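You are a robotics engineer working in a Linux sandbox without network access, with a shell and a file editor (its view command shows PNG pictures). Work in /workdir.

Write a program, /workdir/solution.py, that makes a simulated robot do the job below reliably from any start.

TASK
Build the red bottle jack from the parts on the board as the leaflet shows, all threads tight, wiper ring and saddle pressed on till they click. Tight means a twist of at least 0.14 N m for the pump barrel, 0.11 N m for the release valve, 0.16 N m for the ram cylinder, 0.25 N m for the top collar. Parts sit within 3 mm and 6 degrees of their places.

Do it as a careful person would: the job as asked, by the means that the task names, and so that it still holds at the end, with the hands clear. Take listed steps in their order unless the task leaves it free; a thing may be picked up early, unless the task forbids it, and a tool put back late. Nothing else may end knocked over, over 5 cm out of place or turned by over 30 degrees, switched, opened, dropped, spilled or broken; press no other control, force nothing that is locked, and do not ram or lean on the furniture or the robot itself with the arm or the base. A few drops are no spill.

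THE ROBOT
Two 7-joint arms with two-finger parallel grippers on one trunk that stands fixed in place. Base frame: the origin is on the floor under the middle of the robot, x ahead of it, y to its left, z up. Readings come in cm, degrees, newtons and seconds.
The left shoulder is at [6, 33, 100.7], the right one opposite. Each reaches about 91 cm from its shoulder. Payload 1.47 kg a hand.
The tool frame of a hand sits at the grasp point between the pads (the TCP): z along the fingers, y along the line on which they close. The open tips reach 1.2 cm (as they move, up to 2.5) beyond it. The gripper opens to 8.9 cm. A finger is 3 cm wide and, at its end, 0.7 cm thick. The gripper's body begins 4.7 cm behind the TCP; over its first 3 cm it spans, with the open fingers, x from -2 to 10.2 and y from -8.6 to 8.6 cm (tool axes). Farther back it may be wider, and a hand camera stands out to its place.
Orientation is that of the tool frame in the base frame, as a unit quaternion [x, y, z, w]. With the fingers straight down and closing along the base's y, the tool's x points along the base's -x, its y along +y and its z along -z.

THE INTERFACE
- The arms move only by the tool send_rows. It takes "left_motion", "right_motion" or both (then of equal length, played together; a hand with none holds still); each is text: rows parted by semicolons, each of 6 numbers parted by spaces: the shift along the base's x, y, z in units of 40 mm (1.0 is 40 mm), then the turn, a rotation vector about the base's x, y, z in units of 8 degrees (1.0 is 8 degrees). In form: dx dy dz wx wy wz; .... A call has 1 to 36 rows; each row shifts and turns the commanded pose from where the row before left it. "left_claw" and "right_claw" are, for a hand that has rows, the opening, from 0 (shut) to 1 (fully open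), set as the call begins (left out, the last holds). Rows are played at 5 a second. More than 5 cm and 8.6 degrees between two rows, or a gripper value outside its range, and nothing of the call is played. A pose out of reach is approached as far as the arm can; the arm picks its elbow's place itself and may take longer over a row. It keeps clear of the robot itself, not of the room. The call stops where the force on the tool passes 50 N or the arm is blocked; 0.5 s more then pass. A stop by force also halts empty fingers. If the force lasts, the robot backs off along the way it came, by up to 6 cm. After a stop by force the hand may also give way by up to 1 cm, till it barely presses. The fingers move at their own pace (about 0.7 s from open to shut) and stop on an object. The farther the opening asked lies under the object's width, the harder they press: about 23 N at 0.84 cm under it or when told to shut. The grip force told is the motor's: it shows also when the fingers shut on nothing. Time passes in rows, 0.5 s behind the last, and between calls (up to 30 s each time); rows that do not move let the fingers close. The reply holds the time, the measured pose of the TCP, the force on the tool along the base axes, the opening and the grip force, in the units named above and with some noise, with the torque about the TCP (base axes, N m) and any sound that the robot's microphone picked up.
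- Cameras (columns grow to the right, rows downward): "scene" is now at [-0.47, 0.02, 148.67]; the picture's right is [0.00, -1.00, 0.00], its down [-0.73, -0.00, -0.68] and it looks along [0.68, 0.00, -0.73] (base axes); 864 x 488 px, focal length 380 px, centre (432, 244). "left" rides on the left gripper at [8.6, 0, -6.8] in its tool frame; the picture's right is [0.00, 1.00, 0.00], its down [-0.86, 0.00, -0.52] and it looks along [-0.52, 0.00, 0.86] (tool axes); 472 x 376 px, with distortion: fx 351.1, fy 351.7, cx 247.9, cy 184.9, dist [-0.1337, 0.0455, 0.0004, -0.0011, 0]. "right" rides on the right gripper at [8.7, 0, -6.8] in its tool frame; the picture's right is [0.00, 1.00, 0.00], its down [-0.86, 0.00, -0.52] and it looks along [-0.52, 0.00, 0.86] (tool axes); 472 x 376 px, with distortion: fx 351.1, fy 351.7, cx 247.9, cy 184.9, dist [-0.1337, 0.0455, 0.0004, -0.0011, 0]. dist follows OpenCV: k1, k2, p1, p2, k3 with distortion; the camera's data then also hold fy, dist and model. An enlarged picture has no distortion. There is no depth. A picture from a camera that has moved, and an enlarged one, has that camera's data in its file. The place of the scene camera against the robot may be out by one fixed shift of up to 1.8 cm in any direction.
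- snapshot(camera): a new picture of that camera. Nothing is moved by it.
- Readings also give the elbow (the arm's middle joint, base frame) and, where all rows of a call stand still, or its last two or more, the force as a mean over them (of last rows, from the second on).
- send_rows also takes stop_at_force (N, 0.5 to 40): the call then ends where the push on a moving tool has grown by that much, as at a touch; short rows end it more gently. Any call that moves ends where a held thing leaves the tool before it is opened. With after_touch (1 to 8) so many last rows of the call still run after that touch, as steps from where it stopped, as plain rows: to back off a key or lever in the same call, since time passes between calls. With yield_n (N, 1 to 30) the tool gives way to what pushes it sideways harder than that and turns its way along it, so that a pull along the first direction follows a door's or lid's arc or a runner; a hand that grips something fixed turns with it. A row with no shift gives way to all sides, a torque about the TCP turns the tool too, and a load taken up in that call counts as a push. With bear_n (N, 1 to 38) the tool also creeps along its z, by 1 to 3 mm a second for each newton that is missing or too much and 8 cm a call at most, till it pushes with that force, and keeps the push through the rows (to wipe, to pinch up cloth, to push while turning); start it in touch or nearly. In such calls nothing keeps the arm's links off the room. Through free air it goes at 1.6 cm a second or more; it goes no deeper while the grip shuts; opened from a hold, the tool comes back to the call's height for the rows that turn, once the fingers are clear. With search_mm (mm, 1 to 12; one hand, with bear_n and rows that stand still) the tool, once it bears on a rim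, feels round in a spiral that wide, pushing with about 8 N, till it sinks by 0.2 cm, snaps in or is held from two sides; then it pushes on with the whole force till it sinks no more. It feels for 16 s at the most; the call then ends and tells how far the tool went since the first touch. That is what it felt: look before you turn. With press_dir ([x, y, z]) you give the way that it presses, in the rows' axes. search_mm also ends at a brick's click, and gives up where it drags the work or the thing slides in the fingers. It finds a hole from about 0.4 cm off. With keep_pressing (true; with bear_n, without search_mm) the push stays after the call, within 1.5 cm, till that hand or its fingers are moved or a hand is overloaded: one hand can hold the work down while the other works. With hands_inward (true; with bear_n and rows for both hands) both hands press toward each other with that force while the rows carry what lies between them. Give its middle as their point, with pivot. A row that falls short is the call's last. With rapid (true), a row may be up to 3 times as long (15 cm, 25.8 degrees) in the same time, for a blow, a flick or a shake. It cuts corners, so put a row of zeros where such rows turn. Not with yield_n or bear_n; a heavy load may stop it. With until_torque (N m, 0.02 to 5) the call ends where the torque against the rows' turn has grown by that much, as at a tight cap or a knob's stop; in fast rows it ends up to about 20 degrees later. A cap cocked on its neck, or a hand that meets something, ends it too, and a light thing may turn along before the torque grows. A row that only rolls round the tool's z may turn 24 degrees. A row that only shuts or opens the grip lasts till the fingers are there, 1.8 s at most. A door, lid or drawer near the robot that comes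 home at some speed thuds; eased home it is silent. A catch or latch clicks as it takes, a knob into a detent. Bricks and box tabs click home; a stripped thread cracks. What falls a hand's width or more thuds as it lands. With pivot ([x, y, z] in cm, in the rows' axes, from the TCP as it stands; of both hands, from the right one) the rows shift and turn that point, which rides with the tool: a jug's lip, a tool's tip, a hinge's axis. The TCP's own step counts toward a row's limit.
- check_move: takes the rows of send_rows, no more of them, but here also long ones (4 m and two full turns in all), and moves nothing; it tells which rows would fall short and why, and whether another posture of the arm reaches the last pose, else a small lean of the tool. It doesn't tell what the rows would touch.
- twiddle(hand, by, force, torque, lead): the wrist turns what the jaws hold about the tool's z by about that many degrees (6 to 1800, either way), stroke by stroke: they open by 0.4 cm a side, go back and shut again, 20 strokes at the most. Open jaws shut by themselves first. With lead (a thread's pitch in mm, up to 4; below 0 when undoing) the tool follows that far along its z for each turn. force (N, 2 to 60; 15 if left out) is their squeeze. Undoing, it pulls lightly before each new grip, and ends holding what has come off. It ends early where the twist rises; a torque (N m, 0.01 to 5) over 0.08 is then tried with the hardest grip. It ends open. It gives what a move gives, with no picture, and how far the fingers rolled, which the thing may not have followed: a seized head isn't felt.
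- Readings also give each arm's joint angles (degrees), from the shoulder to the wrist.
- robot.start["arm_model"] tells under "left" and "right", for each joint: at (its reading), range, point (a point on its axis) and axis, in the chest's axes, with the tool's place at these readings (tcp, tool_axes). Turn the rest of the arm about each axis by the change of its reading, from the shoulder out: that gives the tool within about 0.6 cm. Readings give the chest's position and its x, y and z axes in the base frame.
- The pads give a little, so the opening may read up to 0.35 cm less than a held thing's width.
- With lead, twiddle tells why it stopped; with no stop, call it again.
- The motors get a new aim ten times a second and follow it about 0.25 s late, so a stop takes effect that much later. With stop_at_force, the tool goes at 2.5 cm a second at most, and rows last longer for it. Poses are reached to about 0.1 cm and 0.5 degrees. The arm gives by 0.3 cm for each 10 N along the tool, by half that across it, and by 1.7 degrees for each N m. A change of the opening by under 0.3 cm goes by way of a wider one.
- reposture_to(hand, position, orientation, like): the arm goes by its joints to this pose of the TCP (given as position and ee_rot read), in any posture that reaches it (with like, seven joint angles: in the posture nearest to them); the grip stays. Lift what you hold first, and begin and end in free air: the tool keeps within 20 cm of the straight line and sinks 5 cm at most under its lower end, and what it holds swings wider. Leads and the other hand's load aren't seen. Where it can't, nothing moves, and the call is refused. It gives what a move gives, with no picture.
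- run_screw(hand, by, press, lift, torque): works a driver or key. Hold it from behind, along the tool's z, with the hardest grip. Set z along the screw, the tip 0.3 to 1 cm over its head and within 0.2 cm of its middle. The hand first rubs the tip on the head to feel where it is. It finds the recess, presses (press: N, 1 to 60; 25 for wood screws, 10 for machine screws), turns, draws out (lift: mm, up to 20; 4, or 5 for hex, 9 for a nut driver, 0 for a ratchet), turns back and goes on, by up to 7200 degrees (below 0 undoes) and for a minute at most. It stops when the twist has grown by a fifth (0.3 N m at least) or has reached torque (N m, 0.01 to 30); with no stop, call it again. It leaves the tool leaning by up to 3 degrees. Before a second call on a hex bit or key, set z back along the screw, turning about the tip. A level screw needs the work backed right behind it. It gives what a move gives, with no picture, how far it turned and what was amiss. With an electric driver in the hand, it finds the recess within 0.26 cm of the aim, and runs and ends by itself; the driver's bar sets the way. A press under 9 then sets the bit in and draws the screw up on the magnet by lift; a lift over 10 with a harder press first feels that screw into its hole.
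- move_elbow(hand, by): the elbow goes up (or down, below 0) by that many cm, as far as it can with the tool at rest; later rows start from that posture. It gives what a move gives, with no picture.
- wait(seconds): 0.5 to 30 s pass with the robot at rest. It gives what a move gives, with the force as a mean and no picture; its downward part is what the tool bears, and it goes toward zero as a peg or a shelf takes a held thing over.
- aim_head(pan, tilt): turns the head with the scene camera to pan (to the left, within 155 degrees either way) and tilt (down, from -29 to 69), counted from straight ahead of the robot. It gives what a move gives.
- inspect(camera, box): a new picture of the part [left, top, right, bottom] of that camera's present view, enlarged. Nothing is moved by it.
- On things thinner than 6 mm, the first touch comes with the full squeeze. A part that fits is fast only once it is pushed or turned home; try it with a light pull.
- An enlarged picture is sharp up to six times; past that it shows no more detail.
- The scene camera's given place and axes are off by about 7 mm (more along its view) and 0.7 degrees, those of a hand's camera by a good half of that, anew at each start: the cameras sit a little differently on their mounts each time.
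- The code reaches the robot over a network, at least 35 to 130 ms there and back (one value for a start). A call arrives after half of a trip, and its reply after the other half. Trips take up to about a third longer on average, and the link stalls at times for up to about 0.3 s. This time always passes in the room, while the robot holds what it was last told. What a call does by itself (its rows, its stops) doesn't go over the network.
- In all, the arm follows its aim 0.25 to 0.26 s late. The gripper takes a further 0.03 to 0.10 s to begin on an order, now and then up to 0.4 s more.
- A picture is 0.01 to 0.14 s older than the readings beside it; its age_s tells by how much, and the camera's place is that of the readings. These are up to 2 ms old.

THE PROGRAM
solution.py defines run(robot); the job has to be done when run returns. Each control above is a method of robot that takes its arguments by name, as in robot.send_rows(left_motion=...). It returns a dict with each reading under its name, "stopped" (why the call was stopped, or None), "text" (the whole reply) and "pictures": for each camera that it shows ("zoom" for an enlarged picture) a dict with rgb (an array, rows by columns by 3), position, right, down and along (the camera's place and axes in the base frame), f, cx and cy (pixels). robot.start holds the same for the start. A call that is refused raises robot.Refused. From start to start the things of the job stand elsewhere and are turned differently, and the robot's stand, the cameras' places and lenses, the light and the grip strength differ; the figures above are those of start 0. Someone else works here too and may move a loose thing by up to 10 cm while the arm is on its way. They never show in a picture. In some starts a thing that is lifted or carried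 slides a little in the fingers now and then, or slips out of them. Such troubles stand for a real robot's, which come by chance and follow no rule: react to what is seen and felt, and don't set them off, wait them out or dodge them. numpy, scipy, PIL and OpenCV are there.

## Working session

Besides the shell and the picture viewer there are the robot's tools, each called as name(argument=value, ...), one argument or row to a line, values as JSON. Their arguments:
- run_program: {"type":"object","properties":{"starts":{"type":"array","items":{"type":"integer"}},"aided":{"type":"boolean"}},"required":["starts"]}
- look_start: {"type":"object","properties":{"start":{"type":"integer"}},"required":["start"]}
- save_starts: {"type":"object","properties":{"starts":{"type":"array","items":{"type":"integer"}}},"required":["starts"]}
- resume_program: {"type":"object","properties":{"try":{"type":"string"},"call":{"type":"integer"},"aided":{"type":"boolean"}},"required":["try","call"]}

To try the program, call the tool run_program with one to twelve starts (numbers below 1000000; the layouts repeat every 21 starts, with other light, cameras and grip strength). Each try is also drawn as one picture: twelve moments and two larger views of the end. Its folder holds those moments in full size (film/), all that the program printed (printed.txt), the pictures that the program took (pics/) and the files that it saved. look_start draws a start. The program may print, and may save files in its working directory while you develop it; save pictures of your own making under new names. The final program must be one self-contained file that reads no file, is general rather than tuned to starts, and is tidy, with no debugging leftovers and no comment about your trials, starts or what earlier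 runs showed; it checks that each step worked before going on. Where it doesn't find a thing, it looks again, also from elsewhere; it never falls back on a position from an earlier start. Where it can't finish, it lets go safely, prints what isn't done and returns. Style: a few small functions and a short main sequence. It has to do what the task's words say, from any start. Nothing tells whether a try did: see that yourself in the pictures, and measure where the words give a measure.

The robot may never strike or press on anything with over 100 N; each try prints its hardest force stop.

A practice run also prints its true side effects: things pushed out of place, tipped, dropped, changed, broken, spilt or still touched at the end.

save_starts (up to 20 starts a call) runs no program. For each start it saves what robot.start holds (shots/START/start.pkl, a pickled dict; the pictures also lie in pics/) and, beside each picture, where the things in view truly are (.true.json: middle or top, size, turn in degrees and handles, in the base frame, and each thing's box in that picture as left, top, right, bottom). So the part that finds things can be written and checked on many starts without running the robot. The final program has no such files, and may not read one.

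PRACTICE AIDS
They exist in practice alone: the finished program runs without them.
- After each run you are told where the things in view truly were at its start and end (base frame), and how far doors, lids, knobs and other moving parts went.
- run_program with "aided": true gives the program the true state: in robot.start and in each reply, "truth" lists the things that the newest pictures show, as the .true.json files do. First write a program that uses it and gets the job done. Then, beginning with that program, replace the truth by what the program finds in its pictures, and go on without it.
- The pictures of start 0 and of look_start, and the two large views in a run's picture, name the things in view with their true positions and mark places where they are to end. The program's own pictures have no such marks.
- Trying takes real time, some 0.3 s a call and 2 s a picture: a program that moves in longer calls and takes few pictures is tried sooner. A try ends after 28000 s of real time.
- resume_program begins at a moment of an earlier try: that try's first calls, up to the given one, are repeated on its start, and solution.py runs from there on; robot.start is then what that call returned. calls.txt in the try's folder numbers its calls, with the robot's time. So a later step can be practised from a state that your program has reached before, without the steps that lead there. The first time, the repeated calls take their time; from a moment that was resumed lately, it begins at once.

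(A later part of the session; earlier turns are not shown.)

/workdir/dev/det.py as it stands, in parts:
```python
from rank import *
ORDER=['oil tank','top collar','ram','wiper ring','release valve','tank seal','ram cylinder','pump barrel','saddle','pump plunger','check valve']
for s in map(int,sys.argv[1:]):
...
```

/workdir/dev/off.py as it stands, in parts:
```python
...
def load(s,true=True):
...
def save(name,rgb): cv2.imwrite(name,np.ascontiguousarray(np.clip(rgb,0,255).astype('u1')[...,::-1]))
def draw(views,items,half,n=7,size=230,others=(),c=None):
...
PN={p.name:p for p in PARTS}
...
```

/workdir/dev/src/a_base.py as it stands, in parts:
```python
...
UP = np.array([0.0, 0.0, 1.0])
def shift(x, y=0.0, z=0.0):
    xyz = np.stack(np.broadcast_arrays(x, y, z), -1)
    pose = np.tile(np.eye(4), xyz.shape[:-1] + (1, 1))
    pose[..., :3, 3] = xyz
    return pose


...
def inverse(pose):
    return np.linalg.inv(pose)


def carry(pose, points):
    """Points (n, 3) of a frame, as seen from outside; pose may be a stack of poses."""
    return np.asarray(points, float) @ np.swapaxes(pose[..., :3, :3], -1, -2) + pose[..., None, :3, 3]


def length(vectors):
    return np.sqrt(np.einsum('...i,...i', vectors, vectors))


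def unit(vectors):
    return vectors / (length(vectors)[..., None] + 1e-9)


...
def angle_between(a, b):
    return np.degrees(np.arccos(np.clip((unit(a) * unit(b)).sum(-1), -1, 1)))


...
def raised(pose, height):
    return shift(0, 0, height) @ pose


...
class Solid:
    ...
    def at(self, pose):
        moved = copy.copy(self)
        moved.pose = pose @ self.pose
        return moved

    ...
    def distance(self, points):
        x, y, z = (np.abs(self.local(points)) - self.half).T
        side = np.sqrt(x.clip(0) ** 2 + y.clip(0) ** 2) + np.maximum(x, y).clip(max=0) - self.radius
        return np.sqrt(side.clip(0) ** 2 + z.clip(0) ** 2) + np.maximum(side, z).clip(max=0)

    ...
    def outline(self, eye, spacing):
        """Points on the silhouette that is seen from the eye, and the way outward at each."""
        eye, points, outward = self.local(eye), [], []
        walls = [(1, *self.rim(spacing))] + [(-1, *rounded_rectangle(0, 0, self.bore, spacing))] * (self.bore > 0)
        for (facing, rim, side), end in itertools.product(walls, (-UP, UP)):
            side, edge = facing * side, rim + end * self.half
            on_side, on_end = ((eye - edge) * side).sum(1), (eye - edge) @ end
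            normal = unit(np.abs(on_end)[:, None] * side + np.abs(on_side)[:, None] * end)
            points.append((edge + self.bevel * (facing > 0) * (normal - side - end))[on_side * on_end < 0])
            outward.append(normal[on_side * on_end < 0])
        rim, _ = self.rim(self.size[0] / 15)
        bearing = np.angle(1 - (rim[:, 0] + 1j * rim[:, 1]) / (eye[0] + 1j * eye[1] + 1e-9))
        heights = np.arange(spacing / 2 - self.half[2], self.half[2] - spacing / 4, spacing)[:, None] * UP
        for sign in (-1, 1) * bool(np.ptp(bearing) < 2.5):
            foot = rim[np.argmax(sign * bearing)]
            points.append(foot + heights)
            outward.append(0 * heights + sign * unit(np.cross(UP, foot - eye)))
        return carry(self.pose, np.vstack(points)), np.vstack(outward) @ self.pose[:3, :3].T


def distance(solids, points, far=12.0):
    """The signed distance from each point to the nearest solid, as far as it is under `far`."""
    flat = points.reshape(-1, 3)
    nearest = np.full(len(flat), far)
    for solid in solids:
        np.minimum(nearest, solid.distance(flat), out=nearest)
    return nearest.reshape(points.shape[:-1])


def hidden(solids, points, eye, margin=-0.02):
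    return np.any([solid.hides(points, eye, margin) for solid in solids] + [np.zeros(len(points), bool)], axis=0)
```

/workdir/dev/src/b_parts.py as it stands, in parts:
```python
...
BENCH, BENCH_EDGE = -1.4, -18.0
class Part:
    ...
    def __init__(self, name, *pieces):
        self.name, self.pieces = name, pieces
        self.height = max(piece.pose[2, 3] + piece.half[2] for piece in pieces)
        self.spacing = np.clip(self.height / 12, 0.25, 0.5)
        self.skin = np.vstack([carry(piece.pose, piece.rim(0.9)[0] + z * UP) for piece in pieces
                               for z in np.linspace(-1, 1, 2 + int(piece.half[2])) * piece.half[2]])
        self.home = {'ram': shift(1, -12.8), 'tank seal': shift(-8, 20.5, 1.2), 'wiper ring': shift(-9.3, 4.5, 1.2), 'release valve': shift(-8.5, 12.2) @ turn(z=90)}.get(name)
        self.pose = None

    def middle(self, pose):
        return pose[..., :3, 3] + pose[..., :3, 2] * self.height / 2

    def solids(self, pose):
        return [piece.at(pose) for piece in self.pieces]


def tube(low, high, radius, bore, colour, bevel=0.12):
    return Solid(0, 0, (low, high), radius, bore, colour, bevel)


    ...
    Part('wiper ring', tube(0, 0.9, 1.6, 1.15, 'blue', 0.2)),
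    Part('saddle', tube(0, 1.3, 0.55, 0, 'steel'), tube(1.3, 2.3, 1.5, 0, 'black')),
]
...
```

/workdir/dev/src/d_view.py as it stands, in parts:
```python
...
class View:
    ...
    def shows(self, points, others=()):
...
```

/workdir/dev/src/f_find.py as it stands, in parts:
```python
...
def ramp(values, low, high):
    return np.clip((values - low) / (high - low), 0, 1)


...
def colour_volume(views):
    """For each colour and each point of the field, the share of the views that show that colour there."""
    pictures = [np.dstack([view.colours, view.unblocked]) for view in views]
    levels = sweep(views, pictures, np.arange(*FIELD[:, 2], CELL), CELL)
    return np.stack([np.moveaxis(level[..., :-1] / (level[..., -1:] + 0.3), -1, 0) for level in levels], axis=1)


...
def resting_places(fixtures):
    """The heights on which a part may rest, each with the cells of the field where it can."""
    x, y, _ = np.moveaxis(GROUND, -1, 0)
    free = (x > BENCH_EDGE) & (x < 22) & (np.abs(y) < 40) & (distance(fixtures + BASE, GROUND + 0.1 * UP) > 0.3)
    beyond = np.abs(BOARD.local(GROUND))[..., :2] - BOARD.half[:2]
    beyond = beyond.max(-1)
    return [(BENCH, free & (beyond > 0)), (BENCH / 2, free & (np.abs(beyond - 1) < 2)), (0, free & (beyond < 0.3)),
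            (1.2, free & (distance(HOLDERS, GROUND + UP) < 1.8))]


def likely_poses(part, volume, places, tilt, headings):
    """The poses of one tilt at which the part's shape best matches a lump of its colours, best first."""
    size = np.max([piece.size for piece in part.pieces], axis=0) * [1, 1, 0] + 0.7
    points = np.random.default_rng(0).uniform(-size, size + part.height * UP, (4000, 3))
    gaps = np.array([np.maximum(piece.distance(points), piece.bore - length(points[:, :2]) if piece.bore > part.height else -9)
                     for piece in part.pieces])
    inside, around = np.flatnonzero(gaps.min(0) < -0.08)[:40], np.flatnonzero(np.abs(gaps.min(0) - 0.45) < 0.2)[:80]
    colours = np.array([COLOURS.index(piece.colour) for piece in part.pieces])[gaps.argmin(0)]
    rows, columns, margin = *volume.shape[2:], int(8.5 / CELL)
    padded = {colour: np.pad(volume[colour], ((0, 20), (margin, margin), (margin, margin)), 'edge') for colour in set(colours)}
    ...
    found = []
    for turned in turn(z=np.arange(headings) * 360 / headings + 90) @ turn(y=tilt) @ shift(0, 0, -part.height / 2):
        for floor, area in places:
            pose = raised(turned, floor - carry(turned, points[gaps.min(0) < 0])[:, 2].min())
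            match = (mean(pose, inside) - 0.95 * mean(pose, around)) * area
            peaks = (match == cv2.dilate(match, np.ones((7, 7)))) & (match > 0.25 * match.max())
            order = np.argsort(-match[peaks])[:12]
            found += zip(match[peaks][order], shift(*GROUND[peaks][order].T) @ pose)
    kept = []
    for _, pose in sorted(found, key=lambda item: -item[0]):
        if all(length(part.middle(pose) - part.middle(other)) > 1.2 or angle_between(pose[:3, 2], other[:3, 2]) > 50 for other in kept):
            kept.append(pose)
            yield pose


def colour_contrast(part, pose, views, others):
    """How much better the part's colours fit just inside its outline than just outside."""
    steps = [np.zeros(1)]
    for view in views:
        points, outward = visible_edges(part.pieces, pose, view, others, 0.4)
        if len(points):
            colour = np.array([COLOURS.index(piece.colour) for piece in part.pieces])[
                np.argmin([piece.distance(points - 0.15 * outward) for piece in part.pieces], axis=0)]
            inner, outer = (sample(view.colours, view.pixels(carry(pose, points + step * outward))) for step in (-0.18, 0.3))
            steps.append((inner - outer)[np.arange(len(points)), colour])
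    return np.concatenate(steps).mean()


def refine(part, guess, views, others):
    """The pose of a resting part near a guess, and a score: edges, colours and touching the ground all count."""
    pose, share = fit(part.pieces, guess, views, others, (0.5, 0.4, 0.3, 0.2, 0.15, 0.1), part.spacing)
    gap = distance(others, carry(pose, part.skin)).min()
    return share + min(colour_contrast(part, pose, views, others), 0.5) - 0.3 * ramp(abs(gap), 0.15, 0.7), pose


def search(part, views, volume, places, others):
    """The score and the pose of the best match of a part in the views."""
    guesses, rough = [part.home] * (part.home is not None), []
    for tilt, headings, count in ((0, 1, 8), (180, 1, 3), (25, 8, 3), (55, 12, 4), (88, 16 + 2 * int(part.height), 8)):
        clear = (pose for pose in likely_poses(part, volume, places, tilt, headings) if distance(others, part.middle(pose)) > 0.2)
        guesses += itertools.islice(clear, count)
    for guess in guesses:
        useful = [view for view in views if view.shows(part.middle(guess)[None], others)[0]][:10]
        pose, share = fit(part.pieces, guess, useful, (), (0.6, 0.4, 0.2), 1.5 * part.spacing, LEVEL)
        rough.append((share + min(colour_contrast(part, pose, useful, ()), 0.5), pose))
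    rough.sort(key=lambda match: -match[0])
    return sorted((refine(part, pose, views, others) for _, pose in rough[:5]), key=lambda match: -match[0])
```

```bash
cd /workdir/dev && export OMP_NUM_THREADS=1; (python det.py $(seq 0 10) >/tmp/a.txt & python det.py $(seq 11 20) > /tmp/b.txt; wait); cat /tmp/a.txt /tmp/b.txt | cut -d'|' -f1,3,8-;  cat /tmp/a.txt /tmp/b.txt | cut -d'|' -f1,2,4-7 | grep '!!'
```

```text
 0 L55 0.2|!!llar 104 107|nder 102  23|rrel  74  50|ddle  87  84|nger  82  54|alve 108  86 24
 1 L62 0.1|llar  95  59|nder  86  30|rrel  64  45|ddle  83  65|nger 102  62|alve 108  -  26
 2 L60 0.2|llar 102  80|nder  97  - |rrel  91  58|ddle  85  69|nger  93  68|alve  80  65 24
 3 L67 0.2|llar  94  56|nder  84  64|rrel  87  62|ddle  92  86|nger  95  62|alve 105  82 26
 4 L64 0.1|llar 100  97|nder  85  35|rrel  90  63|!!ddle  -   61|nger  83  62|alve 108  85 25
 5 L61 0.0|llar 100  62|nder 102  18|rrel  71  54|ddle  79  65|nger  88  70|alve  96  -  28
 6 L64 0.1|llar 108  76|nder 101  32|rrel  71  58|ddle 118  92|nger  97  62|alve 107  81 30
 7 L55 0.2|llar 101  67|nder  85  29|rrel  74  54|ddle  66  59|nger  87  48|alve 110  98 29
 8 L66 0.1|llar 100  82|nder  78  29|rrel  62  47|ddle  75  61|nger  98  61|alve 102  88 27
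 9 L62 0.1|llar 101  72|nder  95  37|rrel  69  51|ddle 112  87|nger  90  65|alve  90  78 24
10 L57 0.2|llar 103  72|nder  96 -16|rrel  87  55|ddle  82  74|nger  68  51|alve 103  85 27
11 L59 0.1|!!llar 103 103|nder 109  -2|rrel  62  44|ddle  78  54|nger  93  58|alve 106  -  25
12 L59 0.2|llar 101  71|nder  93  29|rrel  66  48|ddle  89  42|nger  92  54|alve 105  -  26
13 L62 0.1|!!llar 102 102|nder  72  28|rrel  84  62|ddle  81  50|nger  73  55|alve  73  71 24
14 L66 0.2|llar 104 102|nder  81  35|!!rrel  -   51|ddle 109  86|nger 103  62|alve 101  77 27
15 L56 0.2|llar 106  69|nder 105  26|rrel  92  65|ddle  92  79|nger  88  68|alve 111  -  25
16 L65 0.1|llar  94  80|nder  91  34|rrel  68  52|ddle  87  33|nger  95  65|alve 103  88 30
17 L66 0.1|llar 105  82|nder  94  43|!!rrel  -   51|ddle 107  81|nger  93  58|alve 107  87 28
18 L58 0.2|llar 103  72|nder  75  34|rrel  91  62|ddle  74  33|nger  90  62|alve  98  79 28
19 L60 0.0|llar 103  87|nder  73  34|rrel  85  54|ddle 103  71|nger 100  60|alve 107  85 26
20 L57 0.3|llar  95  56|nder  95  37|rrel  87  58|ddle  66  58|nger  89  61|alve 101  82 24
```

```bash
cd /workdir/dev && cat > det1.py <<'E'
from rank import *
rows=[]
for s,n in eval(sys.argv[1]):
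    views,truth,_=load(s);views=views[1:];G,R,B=pickle.load(open(f'data/g{s}.pkl','rb'))
    V=colour_volume(views);fx=VICE+[q.at(shift(*truth["jack leaflet"][0][:2])) for q in LEAFLET];pl=resting_places(fx);others=fx+BASE+HOLDERS+[BOARD,BENCH_TOP]+sum((PN[k].solids(G[k]) for k in G if k!=n),[])
    p=PN[n];F=search(p,views,V,pl,others);c,t,_=truth[n]
    T=G[n] if t else shift(*c-p.height/2*UP)
    print(s,n,c,t,'true',round(refine(p,T,views,others)[0],2),[(round(float(a),2),p.middle(b).round(1).tolist(),round(angle_between(b[:3,2],UP))) for a,b in F[:3]])
    print('   ',[p.middle(q).round(1).tolist() for q in itertools.islice(likely_poses(p,V,pl,0,1),5)])
    rows.append(draw(views,[(p.pieces,T),(p.pieces,F[0][1])],3.8,others=others))
save('/tmp/m.png',np.vstack(rows))
E
python det1.py "[(0,'top collar'),(4,'saddle'),(14,'pump barrel'),(17,'pump barrel'),(20,'saddle')]"
```

```text
0 top collar [ -4.1 -27.5   1.2] 0 true 1.04 [(1.07, [-4.1, -27.6, 0.1], 179), (1.04, [-4.1, -27.6, 1.4], 1), (0.75, [-4.1, -27.4, 1.4], 15)]
    [[-4.2, -27.6, 1.2], [-3.3, -28.5, -0.2], [0.3, 24.9, 1.2], [-6.0, -25.5, 2.4], [1.8, 27.3, 0.5]]
4 saddle [ 5.8 12.9  1.1] 0 true 0.83 [(0.61, [6.0, 13.2, 1.1], 46), (0.61, [6.2, 12.9, 1.2], 47), (0.53, [5.6, 12.7, 1.5], 34)]
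    [[5.7, 12.9, 0.4], [15.6, 3.0, -0.3], [-8.4, -7.2, 1.1], [-15.0, 14.1, -0.3], [-16.5, 13.2, -0.3]]
14 pump barrel [-15.3 -26.5   0.9] 0 true 0.28 [(0.46, [-11.8, -5.6, 2.8], 3), (0.4, [-15.5, -26.5, 0.8], 178), (0.35, [-11.8, -6.4, 2.7], 40)]
    [[-11.7, -5.7, 2.3], [-11.7, -5.7, 3.5], [-15.3, -26.4, 1.6], [-1.8, -22.5, 2.3], [1.2, 33.0, 0.9]]
17 pump barrel [-14.8 -26.2   0.9] 0 true 0.63 [(0.63, [-14.8, -26.2, 0.8], 2), (0.45, [-14.7, -26.0, 1.3], 168), (0.36, [-12.1, -2.2, 2.7], 34)]
    [[-11.7, -1.8, 2.3], [-15.0, -26.1, 1.6], [-11.7, -1.8, 3.5], [-18.0, -38.1, 0.9], [-8.4, 27.6, 1.6]]
20 saddle [-15.1  19.7  -0.3] 0 true 0.51 [(0.66, [-15.0, 19.8, -0.4], 12), (0.58, [-14.8, 20.1, -0.3], 47), (0.51, [-15.0, 19.6, 0.1], 29)]
    [[-12.9, -9.9, 0.4], [-14.7, 18.9, -0.3], [-15.0, -21.9, 0.4], [15.9, 2.7, -0.3], [-11.7, 29.4, -0.3]]
```

View /tmp/m.png

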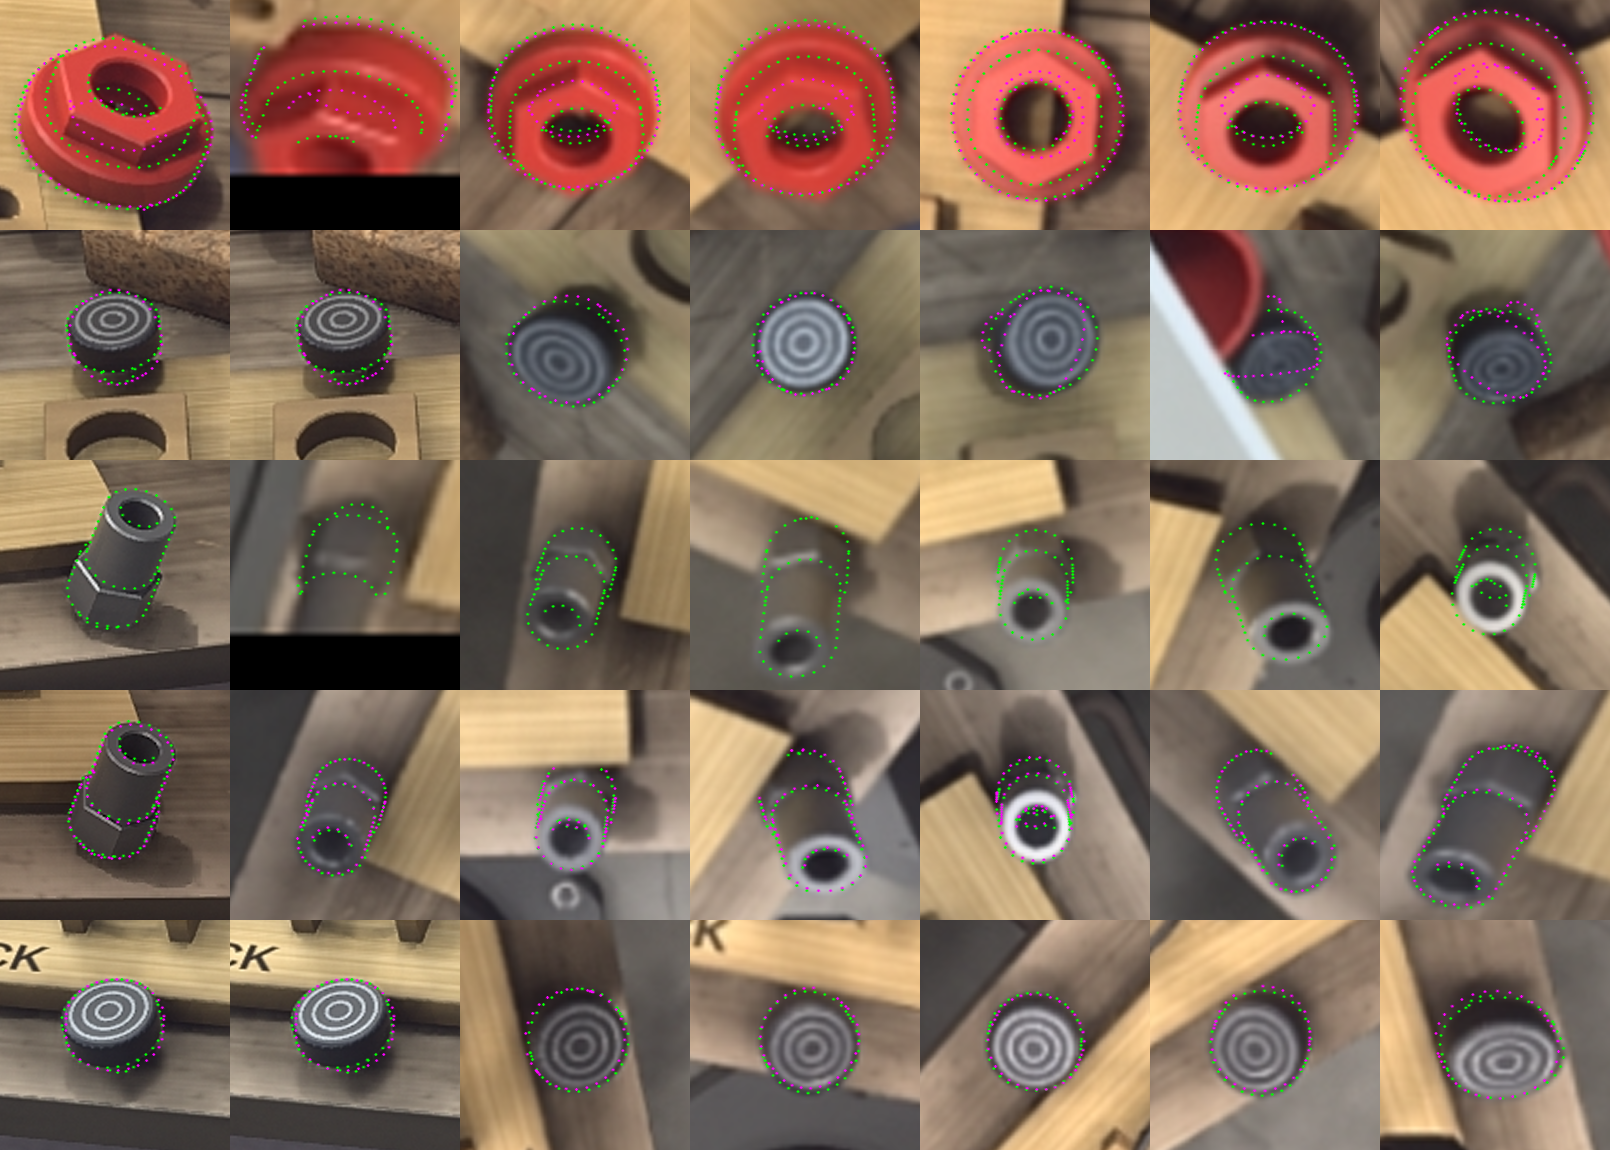

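```bash
cd /workdir/dev && python - <<'E'
s=open('src/a_base.py').read()
s=s.replace('''            normal = unit(np.abs(on_end)[:, None] * side + np.abs(on_side)[:, None] * end)
            points.append((edge + self.bevel * (facing > 0) * (normal - side - end))[on_side * on_end < 0])
            outward.append(normal[on_side * on_end < 0])
''','''            normal = unit(on_end[:, None] * side - on_side[:, None] * end) * np.sign(on_end)[:, None]
            rounding = np.where((on_side * on_end < 0)[:, None], normal - side - end, -0.8 * side)
            shown = (on_side > 0) | (on_end > 0)
            points.append((edge + self.bevel * (facing > 0) * rounding)[shown])
            outward.append(normal[shown])
''').replace("Points on the silhouette that is seen from the eye","Points on the edges that are seen from the eye")
open('src/a_base.py','w').write(s)
s=open('src/b_parts.py').read()
s=s.replace("tube(1.3, 2.3, 1.5, 0, 'black')","tube(1.3, 2.3, 1.5, 0, 'black', 0.22)")
open('src/b_parts.py','w').write(s)
s=open('src/f_find.py').read()
s=s.replace("(BENCH / 2, free & (np.abs(beyond - 1) < 2)), ","").replace("(0, free & (beyond < 0.3)),\n            (1.2,","(0, free & (beyond < 1.5)),\n            (1.2,")
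s=s.replace('''            steps.append((inner - outer)[np.arange(len(points)), colour])''','''            against_air = ~hidden(part.pieces, points + 0.3 * outward + 9 * unit(points - eye), eye)
            steps.append((inner - outer)[np.arange(len(points)), colour][against_air])''')
s=s.replace('''others, 0.4)
''','''others, 0.4)
        eye = carry(inverse(pose), [view.eye])[0]
''')
s=s.replace("0.3 * ramp(abs(gap), 0.15, 0.7)","0.5 * ramp(abs(gap), 0.15, 0.7)")
i=s.index("def search")
s=s[:i]+'''def dropped(part, pose, others):
    """The pose moved up or down a little, till the part just rests on something."""
    lifts = np.arange(-1.5, 0.5, 0.05)
    gaps = distance(others, carry(raised(pose, lifts), part.skin)).min(1)
    return raised(pose, lifts[np.argmax(gaps > -0.04)]) if gaps.max() > -0.04 else pose


def alike(part, pose, other):
    return length(part.middle(pose) - part.middle(other)) < 1 and angle_between(pose[:3, 2], other[:3, 2]) < 35


def distinct(part, matches):
    """The poses of (score, pose) matches, best first, without those that repeat a better one."""
    kept = []
    for _, pose in sorted(matches, key=lambda match: -match[0]):
        if not any(alike(part, pose, other) for other in kept):
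            kept.append(pose)
            yield pose


def search(part, views, volume, places, others):
    """The best matches of a part in the views, as (score, pose)."""
    guesses, rough = [part.home] * (part.home is not None), []
    for tilt, headings, count in ((0, 1, 8), (180, 1, 3), (25, 8, 3), (55, 12, 4), (88, 16 + 2 * int(part.height), 8)):
        poses = distinct(part, likely_poses(part, volume, places, tilt, headings))
        guesses += itertools.islice((pose for pose in poses if distance(others, part.middle(pose)) > 0.2), count)
    for guess in guesses:
        useful = [view for view in views if view.shows(part.middle(guess)[None], others)[0]][:10]
        pose, share = fit(part.pieces, dropped(part, guess, others), useful, (), (0.6, 0.4, 0.2), 1.5 * part.spacing, LEVEL)
        rough.append((share + min(colour_contrast(part, pose, useful, ()), 0.5), pose))
    return [refine(part, pose, views, others) for pose in itertools.islice(distinct(part, rough), 6)]


'''
i=s.index("    kept = []\n    for _, pose in sorted(found");j=s.index("def colour_contrast")
s=s[:i]+"    return found\n\n\n"+s[j:]
s=s.replace("best matches a lump of its colours, best first.","matches a lump of its colours, as (score, pose).")
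open('src/f_find.py','w').write(s)
s=open('src/a_base.py').read()
s=s.replace('''    for solid in solids:
        np.minimum(nearest, solid.distance(flat), out=nearest)''','''    low, high = flat.min(0, initial=np.inf) - far, flat.max(0, initial=-np.inf) + far
    for solid in solids:
        middle, extent = solid.pose[:3, 3], np.abs(solid.pose[:3, :3]) @ solid.size
        if np.all(middle + extent > low) and np.all(middle - extent < high):
            np.minimum(nearest, solid.distance(flat), out=nearest)''').replace("far=12.0","far=3.0")
open('src/a_base.py','w').write(s)
s=open('det.py').read()
s=s.replace("F=search(p,views,V,pl,others);","F=sorted(search(p,views,V,pl,others),key=lambda m:-m[0]);").replace("'ram cylinder','pump barrel','saddle','pump plunger','check valve'","'ram cylinder','check valve','saddle','pump plunger','pump barrel'")
open('det.py','w').write(s)
E
export OMP_NUM_THREADS=1; (python det.py $(seq 0 10) >/tmp/a.txt & python det.py $(seq 11 20) > /tmp/b.txt; wait); cat /tmp/a.txt /tmp/b.txt | cut -d'|' -f1,3,8-;  cat /tmp/a.txt /tmp/b.txt | cut -d'|' -f1,2,4-7 | grep '!!'
```

```text
 0 L58 0.2|!!llar  94  94|nder 102  48|alve 105  84|ddle  78  73|nger  79  45|rrel  75  36 29
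 1 L62 0.1|llar  98  35|nder  85  32|alve 104  84|ddle  83  64|nger  96  62|rrel  66  52 27
 2 L61 0.1|llar  98  48|nder  95  33|alve  84  43|ddle  88  41|nger  87  47|rrel  95  64 30
 3 L67 0.2|llar  98  48|nder  84  60|alve 105  79|ddle  91  54|nger  91  34|rrel  90  68 26
 4 L65 0.1|!!llar  -   83|nder  86  35|alve  88  70|ddle  86  50|nger  79  40|rrel  89  62 24
 5 L61 0.1|llar  99  42|nder 101  31|alve  95  59|ddle  82  45|nger  83  33|rrel  75  59 22
 6 L64 0.0|llar  98  69|nder  98  27|alve 105  76|ddle 113  89|nger  93  40|rrel  72  51 26
 7 L56 0.1|llar  97  38|nder  84  29|!!alve  97  97|ddle  73  58|nger  92  49|rrel  79  64 24
 8 L66 0.1|llar  96  89|nder  82  26|alve  95  83|ddle  78  38|nger  89  60|rrel  71  49 20
 9 L63 0.0|llar  97  88|nder  95  40|alve  91  75|ddle 106  84|nger  85  40|rrel  73  53 27
10 L61 0.1|llar  98  40|nder  94  66|alve  96  74|ddle  78  73|nger  68  46|rrel  87  32 24
11 L61 0.0|!!llar  -   91|nder 108  15|alve 104  80|ddle  80  41|nger  88  37|rrel  65  50 28
12 L60 0.1|!!llar  -   92|nder  93  24|alve 103  74|ddle  87  40|nger  93  70|rrel  73  50 29
13 L61 0.1|!!llar  -   90|nder  71  30|alve  73  44|ddle  77  40|nger  70  57|rrel  87  69 30
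14 L68 0.1|llar  88  86|nder  82  34|alve  80  77|ddle 100  71|nger  95  61|rrel  58  44 26
15 L58 0.1|llar  95  50|nder 105  22|alve 107  65|ddle  92  75|nger  86  40|rrel  95  35 23
16 L65 0.1|!!llar  -   76|nder  92  68|alve 101  73|ddle  96  46|nger  90  62|rrel  64  57 21
17 L66 0.0|llar  95  51|nder  95  42|alve  90  85|ddle 101  79|nger  67  33|rrel  64  50 26
18 L62 0.2|llar  95  42|nder  74  40|alve  94  79|ddle  60  38|nger  87  42|rrel  89  54 23
19 L61 0.1|!!llar  -   92|nder  72  36|alve 102  85|ddle  97  77|nger  97  30|rrel  88  66 21
20 L60 0.2|llar  93  87|nder  94  67|alve  92  78|ddle  76  53|nger  88  50|rrel  89  33 25
```

```bash
cd /workdir/dev && sed -i 's/F=search(p,views,V,pl,others);/F=sorted(search(p,views,V,pl,others),key=lambda m:-m[0]);/; s/3.8,others=others/max(p.height*.8,p.pieces[0].radius*1.3),5,330,others=others/' det1.py && python det1.py "[(11,'top collar'),(16,'top collar'),(7,'check valve')]" | grep -v '^   '
```

```text
11 top collar [  3.6 -27.6   1.2] 0 true 1.0 [(0.93, [3.6, -27.6, 0.1], 177), (0.53, [3.5, -27.2, 1.2], 26), (0.51, [3.6, -27.3, 1.1], 21)]Traceback (most recent call last):
  File "/workdir/dev/det1.py", line 9, in <module>
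    print('   ',[p.middle(q).round(1).tolist() for q in itertools.islice(likely_poses(p,V,pl,0,1),5)])
                 ~~~~~~~~^^^
  File "/workdir/dev/src/b_parts.py", line 19, in middle
    return pose[..., :3, 3] + pose[..., :3, 2] * self.height / 2
           ~~~~^^^^^^^^^^^^
TypeError: tuple indices must be integers or slices, not tuple
```

View /tmp/m.png

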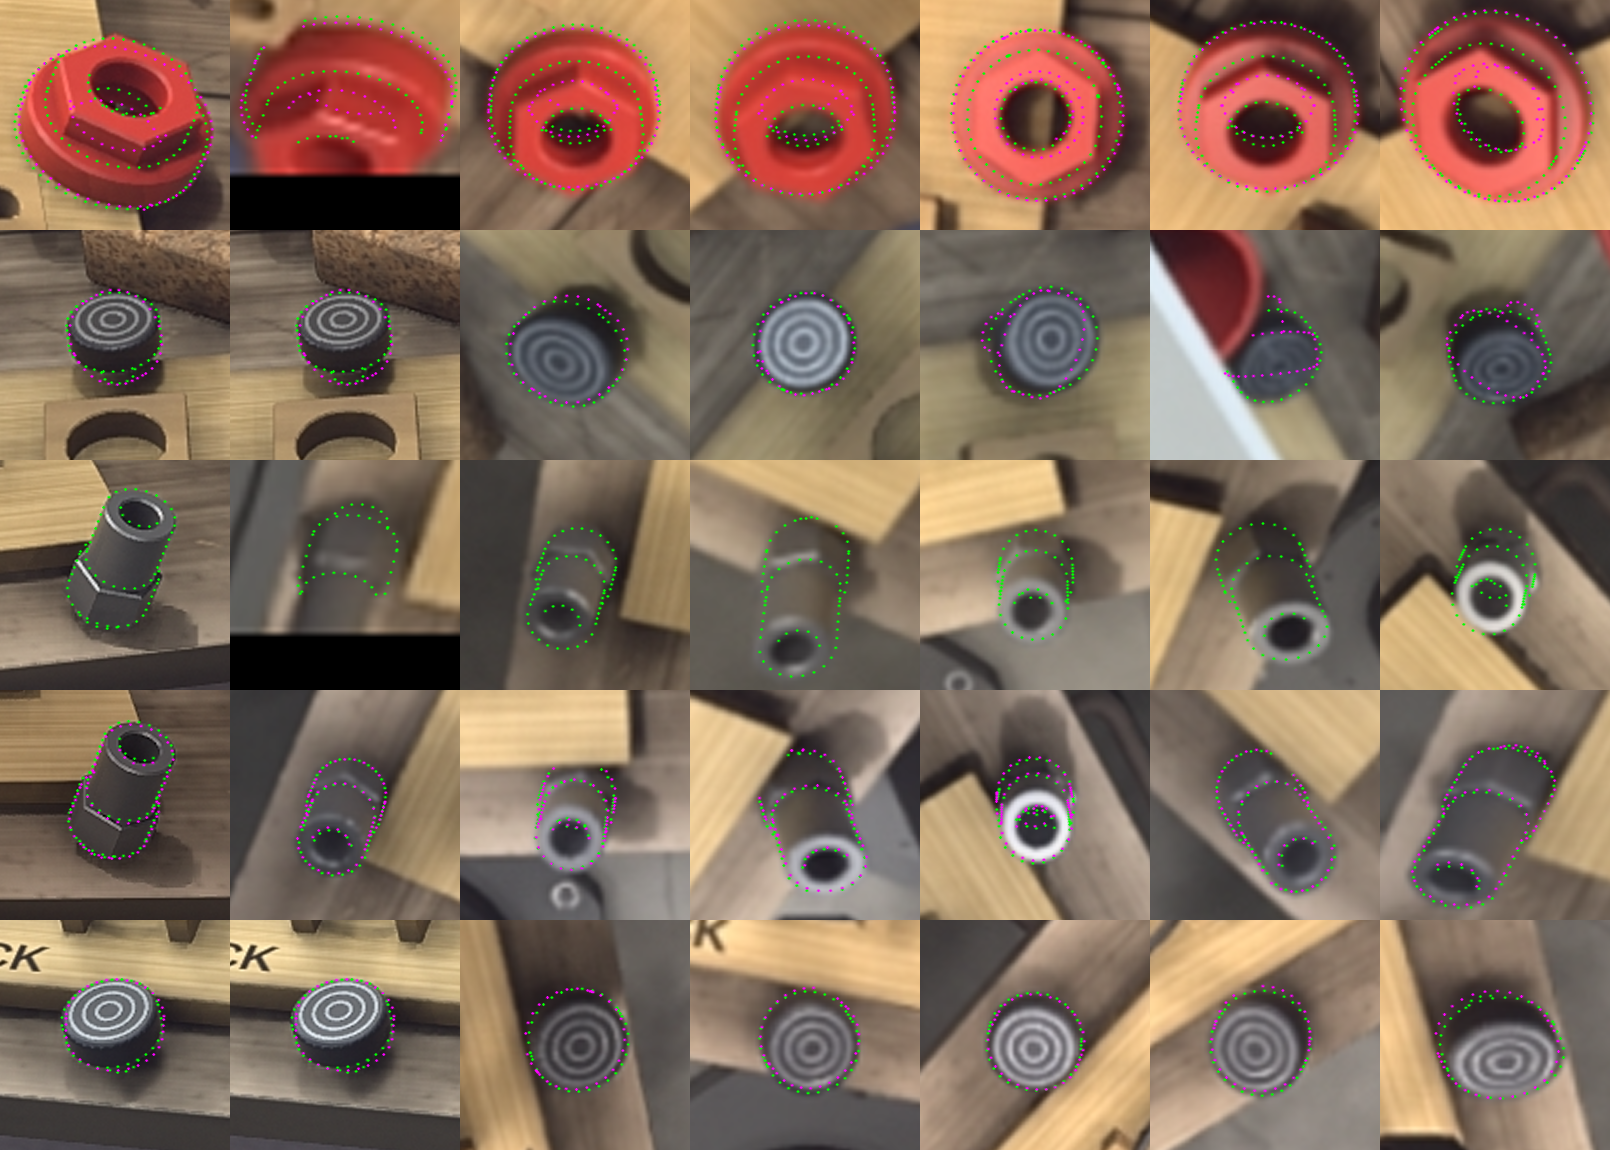

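```bash
cd /workdir/dev && sed -i 's/np.linspace(-1, 1, 2 + int(piece.half\[2\]))/np.linspace(-1, 1, 3 + int(2 * piece.half[2]))/' src/b_parts.py && sed -i "/likely_poses/d" det1.py && python det1.py "[(11,'top collar'),(16,'top collar'),(7,'check valve')]"
```

```text
11 top collar [  3.6 -27.6   1.2] 0 true 1.0 [(1.0, [3.6, -27.5, 1.3], 2), (0.65, [3.6, -28.4, 1.5], 60), (0.53, [3.6, -27.6, 0.1], 176)]
16 top collar [  2.3 -18.7   1.2] 0 true 0.98 [(0.98, [2.4, -18.7, 1.2], 1), (0.48, [2.1, -18.6, 1.2], 26), (0.45, [2.4, -18.8, 0.3], 171)]
7 check valve [  7.8 -25.8  -0.5] 0 true 0.97 [(0.97, [7.5, -25.7, -0.2], 71), (0.97, [7.8, -25.8, -0.7], 5), (0.97, [7.8, -25.8, -0.7], 174)]
```

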